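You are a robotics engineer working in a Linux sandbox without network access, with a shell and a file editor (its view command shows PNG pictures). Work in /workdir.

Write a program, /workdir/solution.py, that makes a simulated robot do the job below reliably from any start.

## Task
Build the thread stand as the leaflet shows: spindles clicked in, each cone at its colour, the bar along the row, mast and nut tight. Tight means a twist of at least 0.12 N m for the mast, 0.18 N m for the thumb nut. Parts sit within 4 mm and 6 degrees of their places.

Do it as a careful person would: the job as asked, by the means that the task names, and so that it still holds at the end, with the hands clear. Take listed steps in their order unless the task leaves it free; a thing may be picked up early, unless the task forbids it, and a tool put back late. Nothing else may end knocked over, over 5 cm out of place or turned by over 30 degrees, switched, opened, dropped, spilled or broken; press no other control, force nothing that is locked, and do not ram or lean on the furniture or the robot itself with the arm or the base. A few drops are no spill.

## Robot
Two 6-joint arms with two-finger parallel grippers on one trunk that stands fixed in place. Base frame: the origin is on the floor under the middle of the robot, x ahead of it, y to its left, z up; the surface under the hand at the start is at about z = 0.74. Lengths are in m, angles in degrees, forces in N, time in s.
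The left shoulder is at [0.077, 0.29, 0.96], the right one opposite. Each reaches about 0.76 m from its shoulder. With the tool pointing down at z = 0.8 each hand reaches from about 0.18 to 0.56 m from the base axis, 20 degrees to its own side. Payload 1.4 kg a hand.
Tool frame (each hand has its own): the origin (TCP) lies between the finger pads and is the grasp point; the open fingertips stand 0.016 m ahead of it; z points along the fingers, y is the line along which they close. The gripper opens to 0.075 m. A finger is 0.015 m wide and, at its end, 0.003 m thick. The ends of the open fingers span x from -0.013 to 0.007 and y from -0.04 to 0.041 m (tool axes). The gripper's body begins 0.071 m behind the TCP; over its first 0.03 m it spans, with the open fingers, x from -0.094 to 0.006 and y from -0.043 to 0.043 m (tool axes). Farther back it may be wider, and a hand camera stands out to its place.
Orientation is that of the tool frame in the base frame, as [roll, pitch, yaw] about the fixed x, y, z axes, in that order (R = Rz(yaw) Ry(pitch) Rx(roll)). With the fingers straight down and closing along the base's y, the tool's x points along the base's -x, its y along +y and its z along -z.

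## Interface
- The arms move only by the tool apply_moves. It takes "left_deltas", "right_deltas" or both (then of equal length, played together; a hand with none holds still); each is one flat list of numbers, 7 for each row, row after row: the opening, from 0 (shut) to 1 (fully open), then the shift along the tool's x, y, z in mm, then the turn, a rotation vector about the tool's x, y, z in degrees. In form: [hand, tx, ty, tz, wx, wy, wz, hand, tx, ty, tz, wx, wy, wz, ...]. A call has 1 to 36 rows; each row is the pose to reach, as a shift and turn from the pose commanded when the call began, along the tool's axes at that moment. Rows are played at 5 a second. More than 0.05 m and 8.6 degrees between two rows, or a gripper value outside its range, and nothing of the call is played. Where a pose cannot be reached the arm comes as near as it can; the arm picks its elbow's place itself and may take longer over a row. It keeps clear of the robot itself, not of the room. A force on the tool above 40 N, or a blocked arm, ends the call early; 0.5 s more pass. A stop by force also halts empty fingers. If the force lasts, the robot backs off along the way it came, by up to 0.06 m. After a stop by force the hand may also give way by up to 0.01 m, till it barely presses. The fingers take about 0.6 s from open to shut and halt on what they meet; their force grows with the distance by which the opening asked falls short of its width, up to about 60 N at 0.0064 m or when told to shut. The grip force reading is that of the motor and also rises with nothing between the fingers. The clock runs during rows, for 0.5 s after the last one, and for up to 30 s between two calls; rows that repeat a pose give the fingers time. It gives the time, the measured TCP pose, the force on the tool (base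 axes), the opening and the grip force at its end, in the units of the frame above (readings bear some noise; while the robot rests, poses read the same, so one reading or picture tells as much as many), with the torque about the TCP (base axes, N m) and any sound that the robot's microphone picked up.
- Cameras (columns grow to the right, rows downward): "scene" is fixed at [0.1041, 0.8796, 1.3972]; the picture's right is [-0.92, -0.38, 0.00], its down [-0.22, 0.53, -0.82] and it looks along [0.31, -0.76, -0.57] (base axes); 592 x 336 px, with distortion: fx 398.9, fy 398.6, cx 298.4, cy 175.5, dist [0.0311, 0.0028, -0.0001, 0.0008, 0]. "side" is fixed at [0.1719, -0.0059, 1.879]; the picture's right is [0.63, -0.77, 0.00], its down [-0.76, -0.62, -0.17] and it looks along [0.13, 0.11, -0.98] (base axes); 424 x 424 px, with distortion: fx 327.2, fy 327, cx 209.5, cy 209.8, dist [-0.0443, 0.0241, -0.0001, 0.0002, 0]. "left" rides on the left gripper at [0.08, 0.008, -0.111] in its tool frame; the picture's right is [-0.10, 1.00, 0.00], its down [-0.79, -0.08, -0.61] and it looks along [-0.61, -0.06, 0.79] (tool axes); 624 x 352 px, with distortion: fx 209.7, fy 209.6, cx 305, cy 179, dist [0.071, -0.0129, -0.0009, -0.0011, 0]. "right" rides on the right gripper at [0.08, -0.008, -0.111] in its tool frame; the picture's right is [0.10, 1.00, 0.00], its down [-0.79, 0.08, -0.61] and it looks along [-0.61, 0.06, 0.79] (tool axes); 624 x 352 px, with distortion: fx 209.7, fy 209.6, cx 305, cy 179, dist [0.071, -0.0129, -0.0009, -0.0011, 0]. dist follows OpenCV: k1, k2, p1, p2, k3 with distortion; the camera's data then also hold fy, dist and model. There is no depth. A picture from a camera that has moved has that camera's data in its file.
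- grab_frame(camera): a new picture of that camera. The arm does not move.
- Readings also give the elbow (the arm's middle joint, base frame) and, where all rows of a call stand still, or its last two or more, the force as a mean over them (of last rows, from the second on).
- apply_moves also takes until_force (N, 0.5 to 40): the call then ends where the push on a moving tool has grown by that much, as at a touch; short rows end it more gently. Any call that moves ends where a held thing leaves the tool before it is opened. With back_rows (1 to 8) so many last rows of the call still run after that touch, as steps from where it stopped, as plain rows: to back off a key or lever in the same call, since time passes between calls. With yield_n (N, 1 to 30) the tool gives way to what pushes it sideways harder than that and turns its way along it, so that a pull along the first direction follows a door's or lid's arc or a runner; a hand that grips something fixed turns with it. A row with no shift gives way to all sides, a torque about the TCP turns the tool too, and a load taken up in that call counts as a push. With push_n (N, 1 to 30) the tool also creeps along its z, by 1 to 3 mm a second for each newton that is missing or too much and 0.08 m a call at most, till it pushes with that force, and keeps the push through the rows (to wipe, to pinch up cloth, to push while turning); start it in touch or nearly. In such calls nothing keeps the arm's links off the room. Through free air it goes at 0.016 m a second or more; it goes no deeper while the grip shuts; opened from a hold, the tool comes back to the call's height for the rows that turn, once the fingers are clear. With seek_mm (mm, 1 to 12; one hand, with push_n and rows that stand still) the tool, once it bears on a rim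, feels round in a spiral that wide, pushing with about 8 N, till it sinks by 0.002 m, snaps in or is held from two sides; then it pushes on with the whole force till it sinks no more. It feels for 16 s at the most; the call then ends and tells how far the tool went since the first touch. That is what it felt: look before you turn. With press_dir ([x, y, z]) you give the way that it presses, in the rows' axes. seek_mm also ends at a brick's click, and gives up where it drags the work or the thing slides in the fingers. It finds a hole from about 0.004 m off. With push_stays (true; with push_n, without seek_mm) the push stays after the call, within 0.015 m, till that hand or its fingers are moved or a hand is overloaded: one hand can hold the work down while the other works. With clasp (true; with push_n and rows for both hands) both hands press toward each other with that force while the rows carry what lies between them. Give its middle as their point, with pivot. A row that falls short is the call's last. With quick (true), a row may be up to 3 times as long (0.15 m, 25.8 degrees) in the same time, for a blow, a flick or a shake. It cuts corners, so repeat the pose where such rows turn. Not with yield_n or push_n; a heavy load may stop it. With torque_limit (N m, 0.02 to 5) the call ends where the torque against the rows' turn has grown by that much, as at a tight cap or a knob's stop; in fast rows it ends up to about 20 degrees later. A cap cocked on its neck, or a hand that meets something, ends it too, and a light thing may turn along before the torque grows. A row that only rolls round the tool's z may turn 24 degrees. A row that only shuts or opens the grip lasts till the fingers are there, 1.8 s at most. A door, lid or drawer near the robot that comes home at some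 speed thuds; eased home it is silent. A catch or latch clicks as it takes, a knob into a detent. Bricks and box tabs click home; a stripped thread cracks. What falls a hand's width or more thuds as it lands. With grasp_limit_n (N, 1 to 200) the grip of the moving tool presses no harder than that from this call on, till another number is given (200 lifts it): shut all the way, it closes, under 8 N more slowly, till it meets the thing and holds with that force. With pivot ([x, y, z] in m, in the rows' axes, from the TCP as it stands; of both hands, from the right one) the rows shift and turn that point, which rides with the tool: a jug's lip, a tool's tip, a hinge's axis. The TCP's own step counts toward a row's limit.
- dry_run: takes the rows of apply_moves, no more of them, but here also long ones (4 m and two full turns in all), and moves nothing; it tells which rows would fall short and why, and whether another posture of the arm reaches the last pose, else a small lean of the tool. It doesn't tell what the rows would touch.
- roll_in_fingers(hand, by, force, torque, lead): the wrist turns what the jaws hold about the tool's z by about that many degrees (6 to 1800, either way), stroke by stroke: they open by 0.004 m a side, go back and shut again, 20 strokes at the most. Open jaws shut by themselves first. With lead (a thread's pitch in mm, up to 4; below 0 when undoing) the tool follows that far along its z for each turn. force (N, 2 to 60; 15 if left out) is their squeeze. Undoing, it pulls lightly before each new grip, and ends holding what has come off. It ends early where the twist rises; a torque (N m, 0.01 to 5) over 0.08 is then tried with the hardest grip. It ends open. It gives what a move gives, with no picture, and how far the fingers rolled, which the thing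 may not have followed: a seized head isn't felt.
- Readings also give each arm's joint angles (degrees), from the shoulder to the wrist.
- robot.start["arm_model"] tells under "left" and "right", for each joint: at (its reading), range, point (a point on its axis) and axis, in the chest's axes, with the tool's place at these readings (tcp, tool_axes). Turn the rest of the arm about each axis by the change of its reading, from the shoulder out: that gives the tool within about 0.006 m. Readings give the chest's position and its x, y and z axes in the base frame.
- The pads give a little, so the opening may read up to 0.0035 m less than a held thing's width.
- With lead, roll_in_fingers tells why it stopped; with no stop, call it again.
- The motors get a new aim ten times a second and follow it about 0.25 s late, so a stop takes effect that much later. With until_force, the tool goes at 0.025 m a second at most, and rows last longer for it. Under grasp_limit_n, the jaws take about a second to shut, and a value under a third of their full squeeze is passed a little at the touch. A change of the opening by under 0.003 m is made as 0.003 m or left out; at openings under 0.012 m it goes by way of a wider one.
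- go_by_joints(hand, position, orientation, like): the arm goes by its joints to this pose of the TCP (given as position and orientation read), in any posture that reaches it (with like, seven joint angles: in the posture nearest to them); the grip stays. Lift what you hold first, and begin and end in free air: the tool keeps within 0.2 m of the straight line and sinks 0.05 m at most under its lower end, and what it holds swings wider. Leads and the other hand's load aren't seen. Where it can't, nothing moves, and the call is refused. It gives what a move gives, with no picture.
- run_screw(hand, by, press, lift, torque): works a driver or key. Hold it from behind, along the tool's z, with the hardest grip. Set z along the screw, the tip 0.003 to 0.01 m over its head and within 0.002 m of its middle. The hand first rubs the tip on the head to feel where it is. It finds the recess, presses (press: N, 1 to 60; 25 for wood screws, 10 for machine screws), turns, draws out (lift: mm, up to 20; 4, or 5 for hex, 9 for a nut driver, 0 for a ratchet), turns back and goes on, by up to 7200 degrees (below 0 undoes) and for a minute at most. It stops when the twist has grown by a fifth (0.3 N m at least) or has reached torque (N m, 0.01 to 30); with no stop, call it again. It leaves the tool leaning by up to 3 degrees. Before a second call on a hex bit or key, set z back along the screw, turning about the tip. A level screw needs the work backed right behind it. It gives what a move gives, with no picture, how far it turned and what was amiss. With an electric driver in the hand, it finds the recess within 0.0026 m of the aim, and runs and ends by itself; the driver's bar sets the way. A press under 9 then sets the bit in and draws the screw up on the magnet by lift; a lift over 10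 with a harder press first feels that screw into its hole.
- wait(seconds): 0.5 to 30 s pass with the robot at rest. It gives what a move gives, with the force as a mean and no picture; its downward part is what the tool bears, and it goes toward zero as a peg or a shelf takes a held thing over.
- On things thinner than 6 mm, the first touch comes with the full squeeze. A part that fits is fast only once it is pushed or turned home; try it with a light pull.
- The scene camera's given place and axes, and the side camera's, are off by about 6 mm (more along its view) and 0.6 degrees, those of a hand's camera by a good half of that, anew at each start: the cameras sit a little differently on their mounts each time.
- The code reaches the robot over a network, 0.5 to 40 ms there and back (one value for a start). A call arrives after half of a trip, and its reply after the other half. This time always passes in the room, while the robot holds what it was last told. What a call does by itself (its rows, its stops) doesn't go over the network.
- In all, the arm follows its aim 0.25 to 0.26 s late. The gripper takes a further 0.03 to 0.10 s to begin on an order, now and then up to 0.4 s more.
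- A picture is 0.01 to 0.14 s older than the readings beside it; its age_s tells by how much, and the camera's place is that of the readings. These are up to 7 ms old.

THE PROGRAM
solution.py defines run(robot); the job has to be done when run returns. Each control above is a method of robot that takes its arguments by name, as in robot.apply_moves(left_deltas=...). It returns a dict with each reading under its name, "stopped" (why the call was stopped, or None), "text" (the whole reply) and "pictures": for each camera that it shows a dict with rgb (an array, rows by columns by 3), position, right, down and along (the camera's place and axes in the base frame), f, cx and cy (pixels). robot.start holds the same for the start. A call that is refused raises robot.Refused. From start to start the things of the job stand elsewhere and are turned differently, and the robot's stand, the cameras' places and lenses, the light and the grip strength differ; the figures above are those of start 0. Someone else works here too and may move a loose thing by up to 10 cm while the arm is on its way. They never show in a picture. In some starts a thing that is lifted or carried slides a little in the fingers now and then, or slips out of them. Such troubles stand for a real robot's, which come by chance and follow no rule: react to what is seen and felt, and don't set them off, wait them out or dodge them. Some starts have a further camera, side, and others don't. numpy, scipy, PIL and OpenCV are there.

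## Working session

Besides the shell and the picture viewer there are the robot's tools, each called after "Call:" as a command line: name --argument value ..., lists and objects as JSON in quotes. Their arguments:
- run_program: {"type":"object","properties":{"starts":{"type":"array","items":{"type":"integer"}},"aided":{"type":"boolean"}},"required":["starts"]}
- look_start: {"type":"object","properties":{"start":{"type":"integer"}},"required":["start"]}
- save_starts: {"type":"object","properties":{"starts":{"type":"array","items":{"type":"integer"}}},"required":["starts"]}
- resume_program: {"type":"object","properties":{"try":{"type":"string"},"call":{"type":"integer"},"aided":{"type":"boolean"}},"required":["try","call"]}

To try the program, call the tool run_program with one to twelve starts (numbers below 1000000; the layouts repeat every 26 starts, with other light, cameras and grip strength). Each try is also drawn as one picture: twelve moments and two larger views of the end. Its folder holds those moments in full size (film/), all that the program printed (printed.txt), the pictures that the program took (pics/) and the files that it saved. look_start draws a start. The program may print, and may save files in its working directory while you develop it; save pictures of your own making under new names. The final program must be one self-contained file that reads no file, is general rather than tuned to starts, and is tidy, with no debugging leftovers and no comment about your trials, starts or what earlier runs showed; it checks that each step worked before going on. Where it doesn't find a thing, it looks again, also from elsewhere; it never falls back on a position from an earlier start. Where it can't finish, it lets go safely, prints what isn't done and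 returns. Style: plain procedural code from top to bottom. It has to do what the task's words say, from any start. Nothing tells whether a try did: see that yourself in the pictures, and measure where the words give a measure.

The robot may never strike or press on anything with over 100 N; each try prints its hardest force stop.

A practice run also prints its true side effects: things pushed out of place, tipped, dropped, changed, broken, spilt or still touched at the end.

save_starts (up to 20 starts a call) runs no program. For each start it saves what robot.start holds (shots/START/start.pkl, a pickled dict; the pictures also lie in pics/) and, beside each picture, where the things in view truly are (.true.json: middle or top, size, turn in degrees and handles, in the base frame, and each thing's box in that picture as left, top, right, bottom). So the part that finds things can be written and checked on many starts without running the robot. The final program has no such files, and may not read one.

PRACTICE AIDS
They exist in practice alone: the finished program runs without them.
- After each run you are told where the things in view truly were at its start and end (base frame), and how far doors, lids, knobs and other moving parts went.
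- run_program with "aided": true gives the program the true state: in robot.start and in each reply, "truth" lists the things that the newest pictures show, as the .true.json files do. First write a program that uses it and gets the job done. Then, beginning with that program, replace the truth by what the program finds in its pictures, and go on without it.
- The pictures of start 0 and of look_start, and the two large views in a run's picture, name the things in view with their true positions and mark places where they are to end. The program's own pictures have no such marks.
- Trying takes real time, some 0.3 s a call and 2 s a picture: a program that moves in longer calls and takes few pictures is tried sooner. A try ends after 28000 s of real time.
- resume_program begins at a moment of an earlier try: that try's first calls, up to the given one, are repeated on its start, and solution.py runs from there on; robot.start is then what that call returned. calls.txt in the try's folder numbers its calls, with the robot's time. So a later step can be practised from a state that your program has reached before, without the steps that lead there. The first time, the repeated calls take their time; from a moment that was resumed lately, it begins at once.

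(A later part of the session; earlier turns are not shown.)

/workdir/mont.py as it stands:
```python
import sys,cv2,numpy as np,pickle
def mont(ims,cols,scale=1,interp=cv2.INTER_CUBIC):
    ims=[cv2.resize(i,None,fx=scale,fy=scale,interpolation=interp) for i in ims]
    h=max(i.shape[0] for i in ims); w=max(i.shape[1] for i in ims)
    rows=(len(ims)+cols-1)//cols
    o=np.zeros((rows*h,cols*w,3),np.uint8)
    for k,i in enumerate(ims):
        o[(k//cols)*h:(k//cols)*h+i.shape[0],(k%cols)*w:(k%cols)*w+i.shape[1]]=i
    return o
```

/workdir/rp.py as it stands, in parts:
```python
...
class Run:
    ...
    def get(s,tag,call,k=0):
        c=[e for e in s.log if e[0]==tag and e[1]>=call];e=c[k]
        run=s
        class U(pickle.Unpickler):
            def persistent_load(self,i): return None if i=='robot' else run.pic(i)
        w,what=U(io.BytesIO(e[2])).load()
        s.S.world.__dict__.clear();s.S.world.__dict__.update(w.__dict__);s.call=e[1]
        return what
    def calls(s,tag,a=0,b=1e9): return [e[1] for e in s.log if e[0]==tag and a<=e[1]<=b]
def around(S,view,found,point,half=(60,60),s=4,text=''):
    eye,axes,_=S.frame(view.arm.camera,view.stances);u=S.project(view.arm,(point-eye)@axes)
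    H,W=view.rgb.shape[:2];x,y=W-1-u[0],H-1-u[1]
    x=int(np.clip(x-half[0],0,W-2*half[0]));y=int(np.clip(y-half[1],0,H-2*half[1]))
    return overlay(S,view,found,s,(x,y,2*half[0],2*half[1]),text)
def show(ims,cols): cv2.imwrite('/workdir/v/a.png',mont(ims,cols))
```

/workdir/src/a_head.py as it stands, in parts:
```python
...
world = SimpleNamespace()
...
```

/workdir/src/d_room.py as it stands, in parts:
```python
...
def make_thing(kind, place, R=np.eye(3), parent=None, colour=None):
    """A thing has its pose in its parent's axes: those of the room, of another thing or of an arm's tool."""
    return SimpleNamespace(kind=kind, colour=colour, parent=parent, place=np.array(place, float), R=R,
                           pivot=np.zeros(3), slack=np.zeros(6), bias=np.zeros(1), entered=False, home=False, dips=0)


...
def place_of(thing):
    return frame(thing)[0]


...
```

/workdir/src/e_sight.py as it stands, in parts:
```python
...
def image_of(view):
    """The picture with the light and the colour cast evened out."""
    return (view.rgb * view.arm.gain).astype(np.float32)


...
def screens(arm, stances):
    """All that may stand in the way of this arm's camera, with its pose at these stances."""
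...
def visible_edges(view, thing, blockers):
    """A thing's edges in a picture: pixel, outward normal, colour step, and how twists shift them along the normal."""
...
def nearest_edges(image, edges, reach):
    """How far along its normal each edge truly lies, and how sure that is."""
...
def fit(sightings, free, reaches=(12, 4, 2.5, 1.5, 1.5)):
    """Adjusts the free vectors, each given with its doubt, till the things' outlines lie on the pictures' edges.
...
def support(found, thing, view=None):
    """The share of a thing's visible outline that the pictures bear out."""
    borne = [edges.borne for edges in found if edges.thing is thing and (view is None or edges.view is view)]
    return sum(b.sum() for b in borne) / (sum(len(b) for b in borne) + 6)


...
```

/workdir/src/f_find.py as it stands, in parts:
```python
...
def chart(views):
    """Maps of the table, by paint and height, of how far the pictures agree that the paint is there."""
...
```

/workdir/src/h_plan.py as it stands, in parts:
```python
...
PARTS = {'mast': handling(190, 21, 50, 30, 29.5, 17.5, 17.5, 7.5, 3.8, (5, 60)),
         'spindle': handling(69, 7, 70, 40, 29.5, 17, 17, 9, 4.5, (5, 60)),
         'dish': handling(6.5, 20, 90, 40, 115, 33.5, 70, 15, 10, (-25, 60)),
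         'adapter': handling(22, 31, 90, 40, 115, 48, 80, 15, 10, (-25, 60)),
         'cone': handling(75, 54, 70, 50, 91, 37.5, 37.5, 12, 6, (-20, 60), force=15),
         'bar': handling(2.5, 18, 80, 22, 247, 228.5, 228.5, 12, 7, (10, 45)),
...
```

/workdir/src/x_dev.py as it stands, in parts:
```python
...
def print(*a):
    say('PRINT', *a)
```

```bash
cd /workdir; cat rp.py lg.sh u1.py u4.py u9.py u10.py; ls runs | tail -20; df -h /workdir | tail -1; nproc; free -g
```

```text
"replay of snapshots"
import sys,pickle,io,glob,os,numpy as np,cv2
from off import *
def many(p):
    out=[];f=open(p,'rb')
    while True:
        try:out.append(pickle.load(f))
        except EOFError:return out
class Run:
    def __init__(s,name,S=None):
        s.dir='/workdir/runs/'+name;s.S=S or load('abcdefghijx');s.S.DEV.on=False
        s.log=many(s.dir+'/log.pkl')
        if isinstance(s.log[0],list):s.log=s.log[0]
        s.files=sorted((f for f in glob.glob(s.dir+'/pics/*.png') if not os.path.basename(f).startswith('000')),key=lambda f:int(os.path.basename(f).split('_')[0]))
        s.cache={}
        s.start=None
    def pic(s,i):
        if i not in s.cache:s.cache[i]=cv2.imread(s.files[i])[...,::-1].copy()
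        return s.cache[i]
    def get(s,tag,call,k=0):
        c=[e for e in s.log if e[0]==tag and e[1]>=call];e=c[k]
        run=s
        class U(pickle.Unpickler):
            def persistent_load(self,i): return None if i=='robot' else run.pic(i)
        w,what=U(io.BytesIO(e[2])).load()
        s.S.world.__dict__.clear();s.S.world.__dict__.update(w.__dict__);s.call=e[1]
        return what
    def calls(s,tag,a=0,b=1e9): return [e[1] for e in s.log if e[0]==tag and a<=e[1]<=b]
def around(S,view,found,point,half=(60,60),s=4,text=''):
    eye,axes,_=S.frame(view.arm.camera,view.stances);u=S.project(view.arm,(point-eye)@axes)
    H,W=view.rgb.shape[:2];x,y=W-1-u[0],H-1-u[1]
    x=int(np.clip(x-half[0],0,W-2*half[0]));y=int(np.clip(y-half[1],0,H-2*half[1]))
    return overlay(S,view,found,s,(x,y,2*half[0],2*half[1]),text)
def show(ims,cols): cv2.imwrite('/workdir/v/a.png',mont(ims,cols))
#!/bin/bash
# lg.sh run from to [keep]
if [ -z "$4" ]; then grep -v "score\|in rack\|calibrated\|borne" runs/$1/log.txt; else cat runs/$1/log.txt; fi | awk -v a=$2 -v b=$3 '$1>=a && $1<=b' | sed 's/  */ /g; s/\[ /[/g' | cut -c1-170
from rp import *
R=Run(sys.argv[1]);S=R.S;ims=[]
for c in eval(sys.argv[2]):
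    sg,free,reaches=R.get('fit',c);found=S.fit(sg,free,reaches)
    part=sg[-1][1][-1];p=S.place_of(part)+[0,0,float(sys.argv[3]) if len(sys.argv)>3 else 0.02]
    for v,_ in sg[-2:]:
        ims.append(around(S,v,[],p,(40,45),4,'%d %s'%(R.call,v.arm.name)))
        ims.append(around(S,v,found,p,(40,45),4,''))
    print(R.call,part.kind,part.slack[:3]*1e3,part.slack[3:]/S.DEG)
show(ims,4)
from rp import *
R=Run(sys.argv[1]);S=R.S;ims=[]
sc=float(sys.argv[3]) if len(sys.argv)>3 else 1
for c in eval(sys.argv[2]):
    sg,free,reaches=R.get('fit',c);found=S.fit(sg,free,reaches)
    ims.append(overlay(S,sg[-1][0],found,sc,None,'%d'%R.call))
    print(R.call,[(t.kind,t.slack[:3]*1e3,t.slack[3:]/S.DEG) for t in sg[-1][1]])
show(ims,2)
from rp import *
# both full pictures of a fit, with overlays
R=Run(sys.argv[1]);S=R.S;ims=[]
sc=float(sys.argv[3]) if len(sys.argv)>3 else 1
for c in eval(sys.argv[2]):
    sg,free,reaches=R.get('fit',c);found=S.fit(sg,free,reaches)
    for v,_ in sg[-2:]:ims.append(overlay(S,v,found,sc,None,'%d'%R.call))
    print(R.call,[(t.kind,t.slack[:3]*1e3,t.slack[3:]/S.DEG) for t in sg[-1][1]])
show(ims,2)
from rp import *
R=Run(sys.argv[1]);S=R.S;np.set_printoptions(precision=2,suppress=True,linewidth=200)
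for c in eval(sys.argv[2]):
    sg,free,reaches=R.get('fit',c);found=S.fit(sg,free,reaches)
    part=sg[-1][1][-1];arm=part.parent
    F,M=arm.wrench[:3],arm.wrench[3:]
    p,Rt=S.tool_pose(arm)
    r=np.cross(F,M)/(F@F)
    cen,rad=S.arm_beads(arm,arm.q[None],arm.width,None)
    print(R.call,arm.wrench,'r',r*1e3,'q',arm.q/S.DEG,'aim-q',(arm.aim-arm.q)/S.DEG)
    print('   ',[(t.kind,round(S.gaps_to(t,cen,rad).min()*1e3,1),int(S.gaps_to(t,cen,rad).argmin())) for t in S.world.things if S.gaps_to(t,cen,rad).min()<0.03])
040_start12
041_start1
041_start12
041_start19
041_start8
042_start1
042_start19
042_start2
042_start4
043_start1
043_start11
043_start13
043_start14
043_start16
043_start19
043_start2
043_start4
044_start14
044_start2
045_start14
/dev/vda        252G  3.1G   79G   4% /
2
               total        used        free      shared  buff/cache   available
Mem:               3           0           3           0           0           3
Swap:              0           0           0
```

```bash
cd /workdir; export OMP_NUM_THREADS=1 OPENBLAS_NUM_THREADS=1; cat off.py; ls runs/043_start16 | head; for r in runs/043_*; do echo $r; grep SEATED $r/log.txt | grep "cone\|bar\|nut\|mast" | cut -c1-120; done; cat runs/043_start16/printed.txt | head -40
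```

```text
"offline helpers"
import sys,pickle,glob,numpy as np,cv2,types,os
from mont import mont
NS=types.SimpleNamespace
def load(parts='abcdefx'):
    S=types.ModuleType('S');sys.modules['S']=S
    for f in sorted(glob.glob('/workdir/src/*.py')):
        if os.path.basename(f)[0] in parts: exec(compile(open(f).read(),f,'exec'),S.__dict__)
    return S
def init(S,start):
    w=S.world;w.robot=NS(start=start);w.heard=[];w.random=np.random.default_rng(0)
    w.arms=S.make_arm('left'),S.make_arm('right');w.trunk=S.make_thing('trunk',[0,0,S.TABLE]);w.things=[]
    for a in w.arms:S.mount_camera(a)
def oldviews(S,L):
    A={a.name:a for a in S.world.arms}
    return [NS(arm=A[d['cam']],rgb=d['pic']['rgb'],tag=t,truth=d.get('truth'),stances={n:NS(arm=A[n],q=d['q'][n],width=d['w'][n],play=np.zeros(6)) for n in A}) for t,d in L if 'pic' in d]
def overlay(S,view,found,s=2,box=None,text=''):
    im=(S.image_of(view)*150).clip(0,255).astype('u1')[...,::-1];im=cv2.resize(im,None,fx=s,fy=s,interpolation=cv2.INTER_CUBIC)
    for e in found:
        if e.view is view:
            for u,b in zip(e.pixels,getattr(e,'borne',np.ones(len(e.pixels)))):cv2.circle(im,tuple(int(round((x+.5)*s-.5)) for x in u),1,(0,255,0) if b>.4 else (0,0,255),-1)
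    im=im[::-1,::-1]
    if box: x,y,w,h=[int(v*s) for v in box];im=im[y:y+h,x:x+w]
    im=im.copy();cv2.putText(im,text,(5,18),0,0.55,(0,255,255),2);return im
calls.txt
film
film.png
log.pkl
log.txt
pics
printed.txt
solution.py
runs/043_start1
 194  498.0   SEATED mast [ 0.01  0.02 -0.07] [-0.06 -0.1   0.02]
runs/043_start11
 184  470.3   SEATED mast [0.05 0.07 0.18] [-0.18 -0.01 -0.02]
runs/043_start13
 189  487.2   SEATED mast [0.02 0.04 0.01] [-0.11 -0.07  0.  ]
runs/043_start14
 194  480.4   SEATED mast [0.08 0.06 0.31] [-0.25 -0.06  0.01]
runs/043_start16
 189  484.0   SEATED mast [ 0.04  0.16 -0.18] [-0.23  0.03 -0.  ]
 836 1692.6   SEATED cone [-0.02 -0.19 -1.79] [-0.06 -1.15 -0.12]
 872 1771.0   SEATED cone [-0.54  0.44 -2.13] [-0.25  1.94 -0.05]
 906 1844.9   SEATED cone [-0.11 -0.02 -1.98] [ 0.14 -0.84 -0.08]
 942 1918.9   SEATED cone [-0.05  0.12 -1.6 ] [-0.25 -0.87 -0.06]
 985 1999.6   SEATED bar [-0.15  0.31  1.8 ] [-0.22  1.3  -0.27]
1483 2914.2   SEATED nut [-0.08  0.2   1.89] [-0.42 -0.62  0.06]
runs/043_start19
 181  478.1   SEATED mast [ 0.03  0.1  -0.16] [-0.25  0.02  0.01]
runs/043_start2
 239  555.9   SEATED mast [ 0.01  0.1  -0.11] [-0.15  0.   -0.01]
runs/043_start4
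 184  478.2   SEATED mast [ 0.02  0.07 -0.09] [-0.11  0.05  0.02]
 773 1690.5   SEATED cone [-0.   -0.22 -0.75] [ 0.47 -0.99 -0.25]
 815 1778.0   SEATED cone [-0.32 -0.24 -3.72] [ 0.02 -0.31 -0.06]
 823 1801.2   SEATED cone [-0.45 -0.27 -2.64] [ 0.66 -0.38  0.21]
 888 1945.8   SEATED cone [-0.13  0.08 -2.37] [-0.04 -0.85 -0.05]
 928 2021.3   SEATED cone [ 0.01 -0.19 -1.05] [ 0.49 -0.47 -0.35]
```

```bash
cd /workdir; export OMP_NUM_THREADS=1 OPENBLAS_NUM_THREADS=1; cat > w1.py <<'E'
from rp import *
import time
ims=[]
for n in ['043_start14','043_start1','043_start19','043_start16']:
    R=Run(n);S=R.S
    cs=R.calls('stock');print(n,cs)
    views,=R.get('stock',cs[-1]);t=time.time();m=S.chart(views);print(time.time()-t,len(views))
    im=(m['free',0][::-1,::-1]*255).astype(np.uint8);ims.append(cv2.cvtColor(im,cv2.COLOR_GRAY2BGR))
show(ims,2)
E
python3 w1.py
```

```text
043_start14 [36, 60, 912, 1030]
1.1353468894958496 13
043_start1 [36, 59, 658, 726, 752, 778, 809, 838]
1.0557763576507568 12
043_start19 [36, 59]
1.9926230907440186 22
043_start16 [36, 59, 1019, 1439]
1.1679785251617432 13
```

View /workdir/v/a.png

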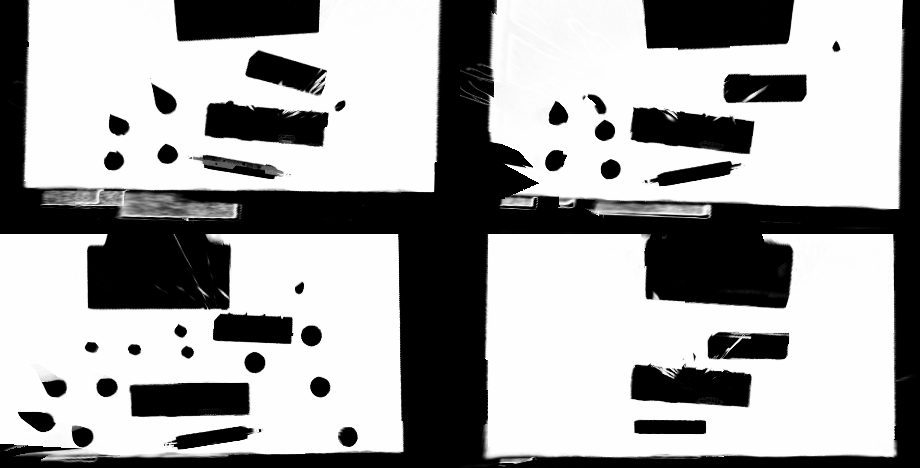

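```bash
cd /workdir; export OMP_NUM_THREADS=1 OPENBLAS_NUM_THREADS=1; cat > w2.py <<'E'
from rp import *
import time
np.set_printoptions(precision=2,suppress=True,linewidth=220)
def agreement(S,view,image,thing,blockers,reach=1.5):
    e=S.visible_edges(view,thing,blockers)
    if not len(e.pixels):return 0
    o,s=S.nearest_edges(image,e,reach)
    return (s*e.weights).sum()/(e.weights.sum()+2)
S=None;out=[]
for n in sys.argv[1:]:
    R=Run(n,S);S=R.S
    for c in R.calls('fit',62):
        try: sg,free,reaches=R.get('fit',c)
        except Exception as ex: print(ex);continue
        part=sg[-1][1][-1] if sg[-1][1] else None
        if part is None or not hasattr(part.parent,'stance'):continue
        arm=part.parent
        v=[v for v,t in sg if v.arm is arm][-1];im=S.image_of(v)
        s0=part.slack.copy();t=time.time()
        sl=np.arange(0,31,1.5);a=[]
        for d in sl:
            part.slack[:]=s0;part.slack[2]-=d*1e-3
            a.append(agreement(S,v,im,part,S.screens(arm,v.stances)))
        pv=np.arange(-24,25,2);b=[]
        for d in pv:
            part.slack[:]=s0;part.slack[4]+=d*S.DEG
            b.append(agreement(S,v,im,part,S.screens(arm,v.stances)))
        a=np.array(a);b=np.array(b)
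        out.append((n,c,part.kind,a,b))
        if a[3:].max()>a[:3].max()-0.02 or np.r_[b[:10],b[15:]].max()>b[10:15].max()-0.02:
            print(n,c,part.kind,'slide %.2f | %.2f at %.1f'%(a[:3].max(),a[3:].max(),sl[3:][a[3:].argmax()]),'pivot %.2f | %.2f at %d'%(b[10:15].max(),b.max(),pv[b.argmax()]),'%.1fs'%(time.time()-t),flush=True)
    R.cache.clear()
pickle.dump(out,open('w2_%s.pkl'%sys.argv[1],'wb'))
print(len(out))
E
(timeout 560 python3 w2.py 043_start19 043_start11 043_start2 043_start13 > w2a.txt 2>&1 &) ; timeout 560 python3 w2.py 043_start16 043_start14 > w2b.txt 2>&1; cat w2a.txt w2b.txt | head -120
```

```text
043_start19 71 mast slide 0.73 | 0.49 at 4.5 pivot 0.75 | 0.75 at -4 0.4s
043_start19 76 mast slide 0.80 | 0.66 at 4.5 pivot 0.83 | 0.83 at -4 0.4s
043_start19 79 mast slide 0.77 | 0.62 at 4.5 pivot 0.78 | 0.80 at -10 0.3s
043_start19 82 mast slide 0.78 | 0.63 at 4.5 pivot 0.79 | 0.79 at -4 0.3s
043_start19 88 mast slide 0.80 | 0.63 at 4.5 pivot 0.81 | 0.82 at -8 0.4s
043_start19 94 mast slide 0.79 | 0.64 at 4.5 pivot 0.81 | 0.81 at -8 0.4s
043_start19 98 mast slide 0.78 | 0.62 at 4.5 pivot 0.79 | 0.81 at -8 0.4s
043_start19 198 spindle slide 0.66 | 0.58 at 9.0 pivot 0.66 | 0.67 at -18 0.3s
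043_start19 201 spindle slide 0.68 | 0.65 at 30.0 pivot 0.68 | 0.68 at -20 0.3s
043_start19 207 spindle slide 0.62 | 0.62 at 28.5 pivot 0.62 | 0.64 at -14 0.3s
043_start19 211 spindle slide 0.60 | 0.68 at 15.0 pivot 0.62 | 0.64 at -22 0.3s
043_start19 214 spindle slide 0.64 | 0.64 at 28.5 pivot 0.64 | 0.69 at -18 0.3s
043_start19 220 spindle slide 0.60 | 0.62 at 28.5 pivot 0.61 | 0.64 at -22 0.3s
043_start19 226 spindle slide 0.59 | 0.60 at 13.5 pivot 0.59 | 0.66 at 6 0.4s
043_start19 236 spindle slide 0.58 | 0.63 at 13.5 pivot 0.61 | 0.61 at 4 0.3s
043_start19 262 spindle slide 0.68 | 0.85 at 18.0 pivot 0.64 | 0.66 at -16 0.3s
043_start19 266 spindle slide 0.61 | 0.78 at 18.0 pivot 0.65 | 0.69 at -6 0.3s
043_start19 269 spindle slide 0.65 | 0.71 at 18.0 pivot 0.63 | 0.67 at 22 0.3s
043_start19 272 spindle slide 0.59 | 0.67 at 22.5 pivot 0.61 | 0.63 at -16 0.3s
043_start19 275 spindle slide 0.60 | 0.74 at 22.5 pivot 0.58 | 0.66 at -16 0.3s
043_start19 278 spindle slide 0.62 | 0.81 at 25.5 pivot 0.64 | 0.65 at -6 0.3s
043_start19 281 spindle slide 0.67 | 0.78 at 28.5 pivot 0.65 | 0.65 at -22 0.3s
043_start19 284 spindle slide 0.63 | 0.78 at 27.0 pivot 0.64 | 0.67 at -6 0.3s
043_start19 294 spindle slide 0.68 | 0.73 at 25.5 pivot 0.66 | 0.66 at 0 0.3s
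043_start19 297 spindle slide 0.59 | 0.73 at 24.0 pivot 0.65 | 0.69 at 8 0.3s
043_start19 303 spindle slide 0.63 | 0.76 at 28.5 pivot 0.62 | 0.71 at 14 0.3s
043_start19 309 spindle slide 0.66 | 0.72 at 22.5 pivot 0.66 | 0.66 at 8 0.3s
043_start19 313 spindle slide 0.50 | 0.73 at 25.5 pivot 0.60 | 0.70 at -12 0.3s
043_start19 316 spindle slide 0.62 | 0.76 at 30.0 pivot 0.63 | 0.65 at -12 0.3s
043_start19 319 spindle slide 0.68 | 0.77 at 27.0 pivot 0.68 | 0.71 at -18 0.3s
043_start19 325 spindle slide 0.67 | 0.75 at 27.0 pivot 0.71 | 0.71 at -2 0.3s
043_start19 331 spindle slide 0.67 | 0.79 at 22.5 pivot 0.67 | 0.68 at -24 0.3s
043_start19 337 spindle slide 0.70 | 0.74 at 16.5 pivot 0.72 | 0.72 at -4 0.3s
043_start19 341 spindle slide 0.63 | 0.74 at 22.5 pivot 0.63 | 0.70 at -18 0.3s
043_start19 347 spindle slide 0.66 | 0.74 at 24.0 pivot 0.64 | 0.72 at -14 0.4s
043_start19 357 spindle slide 0.52 | 0.65 at 16.5 pivot 0.53 | 0.68 at 14 0.3s
043_start19 360 spindle slide 0.69 | 0.79 at 27.0 pivot 0.72 | 0.72 at -4 0.3s
043_start19 366 spindle slide 0.65 | 0.81 at 22.5 pivot 0.71 | 0.72 at -8 0.3s
043_start19 369 spindle slide 0.67 | 0.70 at 25.5 pivot 0.68 | 0.75 at 14 0.3s
043_start19 373 spindle slide 0.68 | 0.84 at 22.5 pivot 0.71 | 0.74 at -12 0.3s
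043_start19 379 spindle slide 0.68 | 0.84 at 22.5 pivot 0.67 | 0.69 at -6 0.3s
043_start19 385 spindle slide 0.68 | 0.82 at 22.5 pivot 0.68 | 0.68 at 0 0.3s
043_start19 399 spindle slide 0.74 | 0.72 at 28.5 pivot 0.71 | 0.71 at -4 0.3s
043_start19 402 spindle slide 0.74 | 0.82 at 27.0 pivot 0.75 | 0.75 at 2 0.3s
043_start19 405 spindle slide 0.71 | 0.71 at 4.5 pivot 0.71 | 0.74 at 10 0.3s
043_start19 410 spindle slide 0.65 | 0.81 at 22.5 pivot 0.69 | 0.73 at -6 0.3s
043_start19 416 spindle slide 0.66 | 0.81 at 22.5 pivot 0.70 | 0.74 at -6 0.3s
043_start19 422 spindle slide 0.76 | 0.82 at 25.5 pivot 0.76 | 0.76 at 0 0.3s
043_start19 428 spindle slide 0.70 | 0.84 at 21.0 pivot 0.71 | 0.71 at -8 0.3s
043_start19 441 spindle slide 0.76 | 0.72 at 27.0 pivot 0.70 | 0.70 at -4 0.3s
043_start19 444 spindle slide 0.63 | 0.79 at 27.0 pivot 0.66 | 0.68 at -6 0.3s
043_start19 447 spindle slide 0.71 | 0.77 at 28.5 pivot 0.74 | 0.74 at -6 0.3s
043_start19 453 spindle slide 0.71 | 0.81 at 24.0 pivot 0.72 | 0.75 at -6 0.3s
043_start19 459 spindle slide 0.71 | 0.81 at 24.0 pivot 0.71 | 0.71 at 2 0.3s
043_start19 465 spindle slide 0.64 | 0.75 at 27.0 pivot 0.65 | 0.68 at 16 0.3s
043_start19 468 spindle slide 0.66 | 0.81 at 27.0 pivot 0.69 | 0.71 at -6 0.3s
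043_start19 481 spindle slide 0.73 | 0.72 at 27.0 pivot 0.73 | 0.73 at 0 0.3s
043_start19 484 spindle slide 0.67 | 0.71 at 4.5 pivot 0.73 | 0.73 at -24 0.3s
043_start19 490 spindle slide 0.66 | 0.79 at 27.0 pivot 0.69 | 0.75 at -6 0.3s
043_start19 496 spindle slide 0.69 | 0.84 at 27.0 pivot 0.71 | 0.71 at -2 0.3s
043_start19 501 spindle slide 0.69 | 0.80 at 25.5 pivot 0.68 | 0.73 at -6 0.3s
043_start19 507 spindle slide 0.67 | 0.83 at 22.5 pivot 0.67 | 0.69 at -8 0.3s
043_start19 511 spindle slide 0.62 | 0.71 at 18.0 pivot 0.63 | 0.69 at 20 0.3s
043_start19 514 spindle slide 0.58 | 0.67 at 21.0 pivot 0.58 | 0.66 at 18 0.3s
043_start19 517 spindle slide 0.63 | 0.72 at 21.0 pivot 0.65 | 0.66 at -18 0.3s
043_start19 520 spindle slide 0.69 | 0.73 at 18.0 pivot 0.71 | 0.71 at -4 0.3s
043_start19 526 spindle slide 0.66 | 0.72 at 13.5 pivot 0.67 | 0.71 at -8 0.3s
043_start19 530 spindle slide 0.69 | 0.71 at 13.5 pivot 0.70 | 0.70 at -2 0.3s
043_start19 536 spindle slide 0.69 | 0.70 at 13.5 pivot 0.70 | 0.70 at -4 0.3s
043_start19 542 spindle slide 0.69 | 0.76 at 7.5 pivot 0.73 | 0.73 at -4 0.3s
043_start19 553 spindle slide 0.76 | 0.75 at 10.5 pivot 0.75 | 0.75 at 2 0.3s
043_start19 556 spindle slide 0.75 | 0.76 at 15.0 pivot 0.73 | 0.73 at 4 0.3s
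043_start19 559 spindle slide 0.75 | 0.80 at 15.0 pivot 0.76 | 0.77 at -6 0.3s
043_start19 563 spindle slide 0.69 | 0.74 at 25.5 pivot 0.70 | 0.70 at -4 0.3s
043_start19 569 spindle slide 0.76 | 0.82 at 27.0 pivot 0.76 | 0.77 at -8 0.3s
043_start19 574 spindle slide 0.71 | 0.75 at 30.0 pivot 0.72 | 0.72 at -2 0.3s
043_start19 580 spindle slide 0.68 | 0.75 at 30.0 pivot 0.68 | 0.70 at -6 0.3s
043_start11 69 mast slide 0.87 | 0.67 at 4.5 pivot 0.87 | 0.87 at -2 0.4s
043_start11 76 mast slide 0.87 | 0.69 at 4.5 pivot 0.87 | 0.87 at 0 0.4s
043_start11 216 spindle slide 0.63 | 0.62 at 15.0 pivot 0.68 | 0.68 at 2 0.3s
043_start11 270 spindle slide 0.84 | 0.83 at 22.5 pivot 0.84 | 0.84 at 0 0.3s
043_start11 289 spindle slide 0.76 | 0.70 at 30.0 pivot 0.76 | 0.76 at 2 0.3s
043_start11 301 spindle slide 0.80 | 0.78 at 25.5 pivot 0.80 | 0.80 at 0 0.3s
043_start11 305 spindle slide 0.78 | 0.80 at 30.0 pivot 0.82 | 0.82 at 2 0.3s
043_start11 317 spindle slide 0.81 | 0.79 at 24.0 pivot 0.82 | 0.82 at 2 0.3s
043_start11 577 dish slide 0.21 | 0.22 at 4.5 pivot 0.22 | 0.85 at 8 0.3s
043_start11 627 dish slide 0.20 | 0.28 at 6.0 pivot 0.24 | 0.72 at 10 0.3s
043_start11 671 dish slide 0.18 | 0.26 at 4.5 pivot 0.21 | 0.85 at 8 0.3s
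043_start2 71 mast slide 0.84 | 0.62 at 4.5 pivot 0.84 | 0.87 at -6 0.3s
043_start2 75 mast slide 0.85 | 0.71 at 4.5 pivot 0.86 | 0.87 at -6 0.3s
043_start2 78 mast slide 0.87 | 0.70 at 4.5 pivot 0.87 | 0.88 at -6 0.3s
043_start2 84 mast slide 0.87 | 0.72 at 4.5 pivot 0.87 | 0.87 at 0 0.3s
043_start2 90 mast slide 0.85 | 0.69 at 4.5 pivot 0.85 | 0.86 at -6 0.4s
043_start2 96 mast slide 0.87 | 0.67 at 4.5 pivot 0.87 | 0.88 at -6 0.4s
043_start2 102 mast slide 0.85 | 0.71 at 4.5 pivot 0.86 | 0.86 at -4 0.3s
043_start2 108 mast slide 0.85 | 0.72 at 4.5 pivot 0.85 | 0.87 at -6 0.3s
043_start2 119 mast slide 0.87 | 0.74 at 4.5 pivot 0.89 | 0.89 at -2 0.4s
043_start2 128 mast slide 0.87 | 0.72 at 4.5 pivot 0.88 | 0.89 at -6 0.3s
043_start2 134 mast slide 0.84 | 0.71 at 4.5 pivot 0.86 | 0.86 at 2 0.3s
043_start2 138 mast slide 0.87 | 0.65 at 4.5 pivot 0.87 | 0.87 at -6 0.4s
043_start2 264 spindle slide 0.67 | 0.69 at 25.5 pivot 0.67 | 0.72 at -10 0.3s
043_start2 268 spindle slide 0.70 | 0.66 at 16.5 pivot 0.73 | 0.73 at 2 0.3s
043_start2 275 spindle slide 0.62 | 0.61 at 24.0 pivot 0.68 | 0.68 at 2 0.3s
043_start2 284 spindle slide 0.64 | 0.65 at 25.5 pivot 0.68 | 0.69 at 6 0.3s
043_start2 300 spindle slide 0.66 | 0.62 at 27.0 pivot 0.66 | 0.69 at 6 0.3s
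043_start2 306 spindle slide 0.67 | 0.65 at 24.0 pivot 0.72 | 0.72 at 2 0.3s
043_start2 311 spindle slide 0.67 | 0.68 at 4.5 pivot 0.73 | 0.73 at 4 0.3s
043_start2 316 spindle slide 0.67 | 0.66 at 25.5 pivot 0.69 | 0.74 at -12 0.3s
043_start2 320 spindle slide 0.63 | 0.61 at 7.5 pivot 0.61 | 0.68 at -20 0.3s
043_start2 348 spindle slide 0.79 | 0.66 at 22.5 pivot 0.78 | 0.78 at -8 0.3s
043_start2 351 spindle slide 0.78 | 0.76 at 30.0 pivot 0.78 | 0.81 at -18 0.3s
043_start2 356 spindle slide 0.73 | 0.69 at 24.0 pivot 0.76 | 0.81 at -20 0.3s
043_start13 77 mast slide 0.85 | 0.73 at 4.5 pivot 0.87 | 0.87 at -2 0.3s
043_start13 80 mast slide 0.86 | 0.76 at 4.5 pivot 0.86 | 0.86 at 0 0.3s
043_start13 86 mast slide 0.79 | 0.70 at 4.5 pivot 0.80 | 0.80 at -22 0.4s
043_start13 90 mast slide 0.80 | 0.71 at 4.5 pivot 0.84 | 0.85 at -6 0.3s
043_start13 206 spindle slide 0.75 | 0.74 at 28.5 pivot 0.75 | 0.80 at -14 0.3s
043_start13 212 spindle slide 0.79 | 0.82 at 30.0 pivot 0.84 | 0.84 at 2 0.3s
230
043_start16 70 mast slide 0.80 | 0.59 at 6.0 pivot 0.86 | 0.86 at -4 0.4s
```

```bash
cd /workdir; export OMP_NUM_THREADS=1 OPENBLAS_NUM_THREADS=1; cat > w3.py <<'E'
from rp import *
S=None;ims=[]
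for n,cs in (('043_start19',[198,201,211,262,266,278]),('043_start11',[216,270,305]),('043_start2',[264,275,320])):
    R=Run(n,S);S=R.S
    for c in cs:
        sg,free,reaches=R.get('fit',c);part=sg[-1][1][-1];found=S.fit(sg,free,reaches)
        for v,t in sg:
            if any(x is part for x in t):
                ims.append(around(S,v,[],S.place_of(part)+[0,0,0.04],(30,85),2,'%d'%c))
show(ims,11)
E
python3 w3.py
```

```text
(no output)
```

View /workdir/v/a.png

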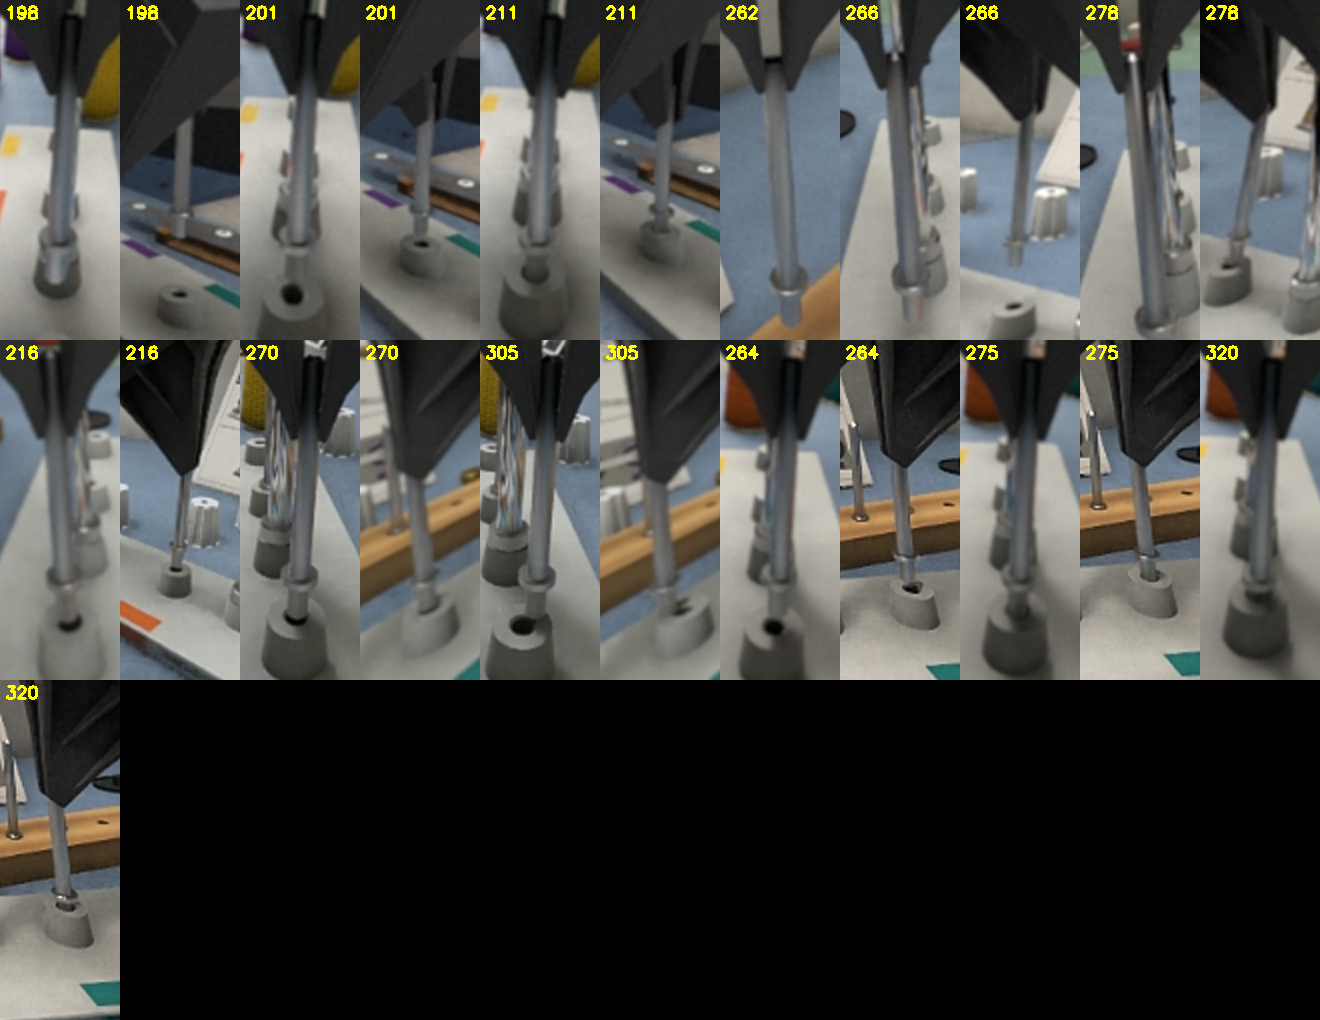

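```bash
cd /workdir; export OMP_NUM_THREADS=1 OPENBLAS_NUM_THREADS=1; cat > w2.py <<'E'
from rp import *
import time
np.set_printoptions(precision=2,suppress=True,linewidth=220)
S=None;out=[]
for n in sys.argv[1:]:
    R=Run(n,S);S=R.S
    for c in R.calls('fit',62):
        sg,free,reaches=R.get('fit',c)
        part=sg[-1][1][-1] if sg[-1][1] else None
        if part is None or not hasattr(part.parent,'stance') or reaches[0]<14:continue
        arm=part.parent
        S.fit(sg,free,reaches);t=time.time()
        views=[v for v,t in sg]
        p0=part.place.copy();sc=[];z=[]
        s0=part.slack.copy()
        for d in np.arange(0,29,4):
            part.slack[:]=s0*[1,1,0,1,1,1];part.place=p0-part.R[:,2]*d*1e-3
            f=S.fit([(v,[part]) for v in views],[(part.slack,S.HELD)],(3,2,1.5))
            sc.append(np.mean([(e.borne*e.weights).sum()/(e.weights.sum()+2) for e in f]) if f else 0);z.append(part.slack[2]*1e3-d)
        sc=np.array(sc);z=np.array(z)
        near=z>-4
        print(n[4:],c,part.kind,len(views),sc,'margin %.2f'%(sc[near].max()-sc[~near].max()),'z %.1f'%z[sc.argmax()],'%.1fs'%(time.time()-t),flush=True)
    R.cache.clear()
E
(timeout 560 python3 w2.py 043_start19 043_start11 043_start2 043_start13 043_start1 > w2a.txt 2>&1 &) ; timeout 560 python3 w2.py 043_start16 043_start14 043_start4 > w2b.txt 2>&1; sleep 20; cat w2a.txt w2b.txt | grep spindle; cat w2a.txt w2b.txt | grep -v spindle | awk '{for(i=1;i<=NF;i++) if($i=="margin") m=$(i+1); if (m<0.12) print}'; cat w2a.txt w2b.txt | wc -l
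```

```text
start19 193 spindle 1 [0.71 0.59 0.45 0.47 0.45 0.37 0.42 0.37] margin 0.25 z 0.4 0.2s
start19 198 spindle 2 [0.6  0.54 0.46 0.43 0.4  0.42 0.44 0.37] margin 0.14 z 0.3 0.4s
start19 262 spindle 1 [0.54 0.52 0.45 0.54 0.69 0.65 0.58 0.48] margin -0.15 z -16.0 0.2s
start19 266 spindle 2 [0.63 0.61 0.5  0.63 0.73 0.62 0.55 0.47] margin -0.10 z -15.2 0.4s
start19 294 spindle 2 [0.42 0.41 0.37 0.38 0.35 0.35 0.37 0.32] margin 0.03 z 0.1 0.4s
start19 357 spindle 2 [0.35 0.31 0.32 0.3  0.31 0.29 0.28 0.3 ] margin 0.03 z -0.0 0.4s
start19 399 spindle 2 [0.4  0.38 0.36 0.35 0.33 0.3  0.3  0.34] margin 0.02 z 0.2 0.4s
start19 441 spindle 2 [0.35 0.36 0.34 0.27 0.31 0.31 0.29 0.24] margin 0.02 z -4.0 0.4s
start19 481 spindle 2 [0.4  0.3  0.31 0.32 0.36 0.31 0.25 0.29] margin 0.05 z -0.8 0.3s
start19 553 spindle 2 [0.33 0.32 0.3  0.28 0.36 0.3  0.33 0.3 ] margin -0.03 z -16.2 0.4s
start11 197 spindle 1 [0.5  0.35 0.33 0.29 0.33 0.28 0.29 0.3 ] margin 0.17 z 0.2 0.2s
start11 201 spindle 2 [0.62 0.58 0.44 0.46 0.39 0.43 0.38 0.38] margin 0.17 z 0.6 0.4s
start11 240 spindle 1 [0.77 0.6  0.51 0.54 0.5  0.43 0.49 0.4 ] margin 0.17 z 0.2 0.2s
start11 245 spindle 2 [0.66 0.54 0.47 0.42 0.48 0.43 0.39 0.45] margin 0.18 z 0.0 0.3s
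start11 340 spindle 1 [0.66 0.68 0.51 0.49 0.41 0.41 0.43 0.4 ] margin 0.17 z -3.0 0.2s
start11 344 spindle 2 [0.59 0.52 0.43 0.46 0.35 0.34 0.36 0.36] margin 0.13 z 0.6 0.3s
start11 394 spindle 1 [0.73 0.75 0.55 0.56 0.46 0.46 0.45 0.41] margin -0.02 z -4.0 0.2s
start11 399 spindle 2 [0.72 0.63 0.43 0.4  0.44 0.45 0.42 0.41] margin 0.27 z 0.3 0.4s
start2 251 spindle 1 [0.68 0.47 0.4  0.39 0.37 0.36 0.31 0.31] margin 0.29 z 0.6 0.2s
start2 255 spindle 2 [0.67 0.58 0.46 0.5  0.41 0.43 0.45 0.42] margin 0.17 z 0.3 0.4s
start2 343 spindle 1 [0.72 0.62 0.6  0.57 0.57 0.58 0.7  0.6 ] margin 0.02 z 0.5 0.2s
start2 348 spindle 2 [0.66 0.56 0.44 0.47 0.44 0.5  0.5  0.43] margin 0.16 z 0.4 0.4s
start2 383 spindle 1 [0.64 0.69 0.52 0.43 0.39 0.46 0.45 0.42] margin 0.16 z -3.3 0.2s
start2 388 spindle 2 [0.75 0.64 0.43 0.49 0.47 0.45 0.42 0.43] margin 0.26 z 0.5 0.3s
start2 431 spindle 1 [0.65 0.52 0.38 0.38 0.29 0.38 0.34 0.33] margin 0.26 z 0.1 0.2s
start2 436 spindle 2 [0.71 0.57 0.4  0.43 0.41 0.41 0.42 0.39] margin 0.28 z 0.5 0.4s
start13 198 spindle 1 [0.72 0.69 0.54 0.45 0.47 0.46 0.44 0.44] margin 0.17 z 0.7 0.2s
start13 203 spindle 2 [0.64 0.61 0.4  0.43 0.46 0.45 0.43 0.39] margin 0.18 z 0.6 0.4s
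start1 207 spindle 1 [0.71 0.45 0.41 0.43 0.4  0.32 0.35 0.37] margin 0.28 z 0.1 0.2s
start1 212 spindle 2 [0.73 0.61 0.48 0.46 0.48 0.52 0.46 0.48] margin 0.22 z 0.4 0.3s
start1 248 spindle 1 [0.68 0.56 0.52 0.46 0.43 0.46 0.47 0.41] margin 0.15 z 0.4 0.2s
start1 254 spindle 2 [0.75 0.51 0.47 0.43 0.44 0.48 0.45 0.38] margin 0.23 z 0.5 0.3s
start1 293 spindle 1 [0.45 0.38 0.32 0.32 0.28 0.27 0.26 0.24] margin 0.12 z -0.1 0.2s
start1 298 spindle 2 [0.67 0.43 0.43 0.46 0.47 0.45 0.42 0.5 ] margin 0.17 z 1.9 0.4s
start1 333 spindle 1 [0.67 0.54 0.42 0.39 0.37 0.3  0.37 0.38] margin 0.24 z -0.0 0.2s
start1 337 spindle 2 [0.65 0.59 0.48 0.41 0.45 0.52 0.43 0.42] margin 0.13 z 0.9 0.3s
start16 207 spindle 1 [0.77 0.49 0.45 0.47 0.43 0.42 0.44 0.41] margin 0.28 z 0.8 0.2s
start16 211 spindle 2 [0.65 0.61 0.48 0.49 0.43 0.44 0.45 0.42] margin 0.16 z 0.3 0.4s
start16 263 spindle 1 [0.73 0.61 0.51 0.47 0.42 0.42 0.49 0.41] margin 0.21 z 0.6 0.2s
start16 268 spindle 2 [0.42 0.55 0.39 0.42 0.28 0.4  0.39 0.37] margin 0.13 z -1.2 0.4s
start16 310 spindle 1 [0.51 0.33 0.32 0.25 0.2  0.2  0.21 0.22] margin 0.19 z 1.4 0.2s
start16 315 spindle 2 [0.71 0.52 0.48 0.44 0.47 0.48 0.44 0.49] margin 0.19 z 1.5 0.4s
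start16 352 spindle 1 [0.57 0.54 0.31 0.44 0.34 0.29 0.37 0.33] margin 0.13 z 0.4 0.2s
start16 356 spindle 2 [0.56 0.51 0.42 0.41 0.43 0.42 0.4  0.37] margin 0.13 z 0.7 0.4s
start14 213 spindle 1 [0.67 0.59 0.51 0.4  0.37 0.44 0.4  0.37] margin 0.16 z 0.0 0.2s
start14 217 spindle 2 [0.73 0.65 0.5  0.52 0.46 0.46 0.45 0.51] margin 0.21 z -0.2 0.3s
start14 254 spindle 1 [0.82 0.62 0.66 0.68 0.66 0.71 0.65 0.68] margin 0.12 z -0.2 0.2s
start14 259 spindle 2 [0.63 0.63 0.47 0.38 0.44 0.5  0.44 0.45] margin 0.13 z -2.2 0.3s
start14 319 spindle 1 [0.72 0.6  0.48 0.45 0.44 0.37 0.37 0.41] margin 0.25 z 0.1 0.2s
start14 323 spindle 2 [0.68 0.64 0.48 0.45 0.48 0.47 0.46 0.43] margin 0.20 z 0.4 0.4s
start14 483 spindle 1 [0.63 0.58 0.39 0.42 0.33 0.37 0.39 0.33] margin 0.22 z -0.1 0.2s
start14 488 spindle 2 [0.79 0.71 0.48 0.44 0.45 0.47 0.48 0.48] margin 0.31 z 0.7 0.3s
start4 196 spindle 1 [0.7  0.57 0.44 0.45 0.44 0.47 0.41 0.39] margin 0.23 z 0.5 0.2s
start4 201 spindle 2 [0.59 0.45 0.43 0.43 0.39 0.38 0.39 0.38] margin 0.15 z 1.9 0.4s
start4 239 spindle 1 [0.73 0.63 0.58 0.55 0.55 0.65 0.72 0.69] margin 0.01 z 0.4 0.2s
start4 244 spindle 2 [0.53 0.48 0.44 0.37 0.42 0.47 0.34 0.46] margin 0.06 z 0.6 0.4s
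start4 287 spindle 1 [0.79 0.61 0.49 0.43 0.45 0.35 0.44 0.37] margin 0.31 z -0.2 0.2s
start4 292 spindle 2 [0.69 0.53 0.39 0.34 0.35 0.32 0.35 0.34] margin 0.29 z -0.1 0.3s
start4 337 spindle 1 [0.71 0.74 0.47 0.47 0.51 0.41 0.43 0.44] margin 0.23 z -2.7 0.2s
start4 342 spindle 2 [0.84 0.71 0.51 0.5  0.48 0.52 0.46 0.43] margin 0.32 z 0.5 0.4s
172
```

```bash
cd /workdir; ./lg.sh 043_start16 1330 1490 | tail -42; grep -h "stroke \[" runs/043_start{1,2,4,19}/log.txt | awk '{print $1,$3,$9,$10,$11}' | sed 's/\[//g' | tail -0; for r in 1 2 19; do grep -h "stroke" runs/043_start$r/log.txt | sed 's/  */ /g; s/\[ /[/g' | cut -c1-110| tail -4; done; grep -h "!!" runs/043_*/log.txt | cut -c13-120 | sed 's/[0-9.-]\+/N/g' | sort | uniq -c | sort -rn | head -20
```

```text
1330 2552.6 stroke [1.6 -2.4 -0.7 0.04 0.24 0.04] 0.0238 z 1.4 []
1338 2570.4 stroke [1.9 -1.3 0.9 0.04 0.12 -0.01] 0.0238 z 1.1 []
1344 2585.1 stroke [0.3 -1.5 -0.3 0. 0.16 0.06] 0.0238 z 0.8 []
1350 2599.8 stroke [1.4 -0.2 -0.1 -0.02 0.18 0.03] 0.0238 z 0.5 []
1356 2614.5 stroke [0.9 -0.2 0. 0.01 0.21 0. ] 0.0238 z 0.1 []
1362 2629.4 stroke [0. 0.9 0.6 0. 0.09 -0.01] 0.0238 z -0.2 []
1368 2644.1 stroke [1.5 -1.3 -0.4 0.04 0.18 0.06] 0.0238 z -0.4 []
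1375 2660.3 stroke [0.1 -1. -0.2 0.06 0.22 0.02] 0.0238 z -0.7 []
1381 2675.1 stroke [0.7 -0.7 0.7 -0.04 0.06 0.05] 0.0238 z -1.0 []
1387 2689.8 stroke [-0.3 -1. -0.6 0.01 0.17 0.1 ] 0.0238 z -1.3 []
1396 2709.2 stroke [-1.7 -0.5 0.2 0.15 0.25 0.45] 0.0241 z -1.6 []
1403 2723.4 !! stopped in row 14 (left hand): the held thing left the tool; the commanded pose is now the measured one
1404 2724.1 PRINT nut: stopped in row 14 (left hand): the held thing left the tool; the commanded pose is now the measured one
1439 2808.3 TIGHTEN nut left pitch 35 from 8 to -102
1441 2820.1 at hover [-2.18 -4.13 0.72]
1443 2822.0 at 30 [-0.55 -0.73 -1.78]
1447 2828.2 at 0 [0.19 0.66 -0.95] [-2.22 3.5 -0.22]
1449 2834.9 stroke [1.3 -0.2 0.8 0.01 0.03 0.09] 0.0244 z -1.8 []
1456 2851.3 stroke [-0.2 -0.1 0.1 -0.03 0.12 0.19] 0.0244 z -1.8 []
1462 2866.0 stroke [0.5 -1.6 1.2 0.01 0.08 0.21] 0.0248 z -1.9 []
1468 2880.9 stroke [-1.6 0.2 0.5 0.07 0.12 0.17] 0.0248 z -1.9 []
1474 2895.6 stroke [0.8 -1.2 0.5 0.01 0.14 0.28] 0.0248 z -1.9 []
1480 2910.3 stroke [-0.3 -0.3 -0.5 0.03 0.13 0.26] 0.0248 z -1.8 []
1483 2914.2 SEATED nut [-0.08 0.2 1.89] [-0.42 -0.62 0.06]
1486 2923.7 PRINT the thread stand is built
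1486 2923.7 cpu 203.050403547
 172 447.0 stroke [0.6 -0.7 -0.4 -0.16 0.09 0.07] 0.0211 z -0.3 []
 178 462.2 stroke [0.5 -0.7 -1.3 -0.13 0.19 0.1 ] 0.021 z -0.3 []
 185 478.9 stroke [2.3 1.9 0.1 -0.04 0.05 0.22] 0.0208 z -0.5 []
 191 494.1 stroke [2.1 -1.3 0.3 -0.02 0. 0.3 ] 0.0208 z -0.5 []
 217 505.0 stroke [-0.2 -1.1 -1. -0.05 0.29 0.06] 0.0209 z 0.0 []
 223 520.1 stroke [0.9 -0.1 -0.3 0.05 0.17 0.03] 0.0209 z -0.1 []
 230 536.9 stroke [-1.2 -2.1 0.7 0.13 -0.1 0.42] 0.0209 z -0.1 []
 236 552.0 stroke [-0.6 -1.9 -0.1 0.08 -0.16 0.46] 0.0212 z -0.2 []
 160 423.9 stroke [0.6 -0.7 -0.2 0.08 0.3 0.04] 0.0211 z 0.0 []
 166 440.7 stroke [1.3 1. 0. -0.03 0.25 0.04] 0.0208 z -0.1 []
 172 457.5 stroke [0.6 -0.8 0.6 -0.02 0.03 0.49] 0.0208 z -0.1 []
 178 474.2 stroke [-0.3 -1.2 0.2 0.13 -0.03 0.51] 0.0208 z -0.3 []
     22 !! heard: snap
      3 !! heard: snap | stops so far: N
      1 !! stopped in row N (left hand): the held thing left the tool; the commanded pose is now the measured one
      1 !! heard: thud | stops so far: N
      1 !! heard: thud | stopped in row N (left hand): the held thing left the tool; the commanded pose is now the m
      1 !! heard: snap | stops so far: N | stopped in row N (left hand): the arm was blocked; the commanded pose is 
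```

```bash
cd /workdir; export OMP_NUM_THREADS=1 OPENBLAS_NUM_THREADS=1; grep -h -B1 SEATED runs/043_*/log.txt | grep borne | awk '{print $(NF-1),$NF}' | sort | awk '{a[$1]=a[$1]" "$2} END{for(k in a) print k,a[k]}'; cat > w3.py <<'E'
from rp import *
import re
S=None
nxt={'spindle':'dish','dish':'adapter','adapter':'cone','bar':'nut','mast':'bar'}
res={}
for n in ('043_start16','043_start4','043_start1'):
    R=Run(n,S);S=R.S
    for l in open(R.dir+'/log.txt'):
        if 'SEATED' in l and l.split()[3] in nxt:
            c=int(l.split()[0]);sg,free,reaches=R.get('fit',c);part=sg[-1][1][-1];found=S.fit(sg,free,reaches)
            k=nxt[part.kind];g=S.make_thing(k,[*part.place[:2],S.PARTS[k].seat],parent=S.world.base,colour='teal');S.world.things.append(g)
            sc=[]
            for h in range(0,60,8):
                g.slack[:]=0;g.slack[2]=h*1e-3
                f=S.fit([(sg[-1][0],[g])],[(g.slack,np.hypot(S.SETTLING,g.slack/1.5))],(4,2.5,1.5,1.5));sc.append(S.support(f,g))
            res.setdefault(k,[]).append((sc[0],max(sc)))
for k in res:print(k,np.round(np.array(res[k]).T,2))
E
python3 w3.py
```

```text
spindle  0.44 0.47 0.51 0.53 0.53 0.55 0.58 0.59 0.60 0.60 0.63 0.64 0.64 0.66 0.67 0.68 0.70 0.70 0.70 0.72 0.75 0.75 0.78 0.79 0.82 0.86
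dish  0.57 0.58 0.61 0.62 0.63 0.64 0.64 0.67 0.71 0.73 0.78 0.81 0.82 0.82 0.85 0.85 0.85 0.86
nut  0.75
mast  0.65 0.75 0.75 0.76 0.77 0.78 0.78 0.82
cone  0.00 0.73 0.75 0.81 0.85 0.85 0.85 0.89 0.92
adapter  0.48 0.58 0.62 0.65 0.66 0.67 0.68 0.71 0.72 0.72 0.72 0.73 0.77 0.80
bar  0.60
bar [[0.08 0.1  0.09]
 [0.16 0.12 0.14]]
dish [[0.07 0.05 0.01 0.01 0.07 0.02 0.02 0.   0.05 0.01 0.   0.  ]
 [0.08 0.05 0.12 0.06 0.14 0.06 0.07 0.06 0.09 0.14 0.08 0.07]]
adapter [[0.22 0.19 0.14 0.14 0.23 0.27 0.13 0.09 0.15 0.18 0.16 0.14]
 [0.26 0.33 0.22 0.14 0.25 0.27 0.2  0.1  0.29 0.35 0.19 0.14]]
cone [[0.05 0.09 0.03 0.06 0.06 0.08 0.   0.03 0.05 0.07 0.07]
 [0.08 0.09 0.09 0.12 0.06 0.11 0.11 0.07 0.07 0.07 0.11]]
nut [[0.04]
 [0.2 ]]
```

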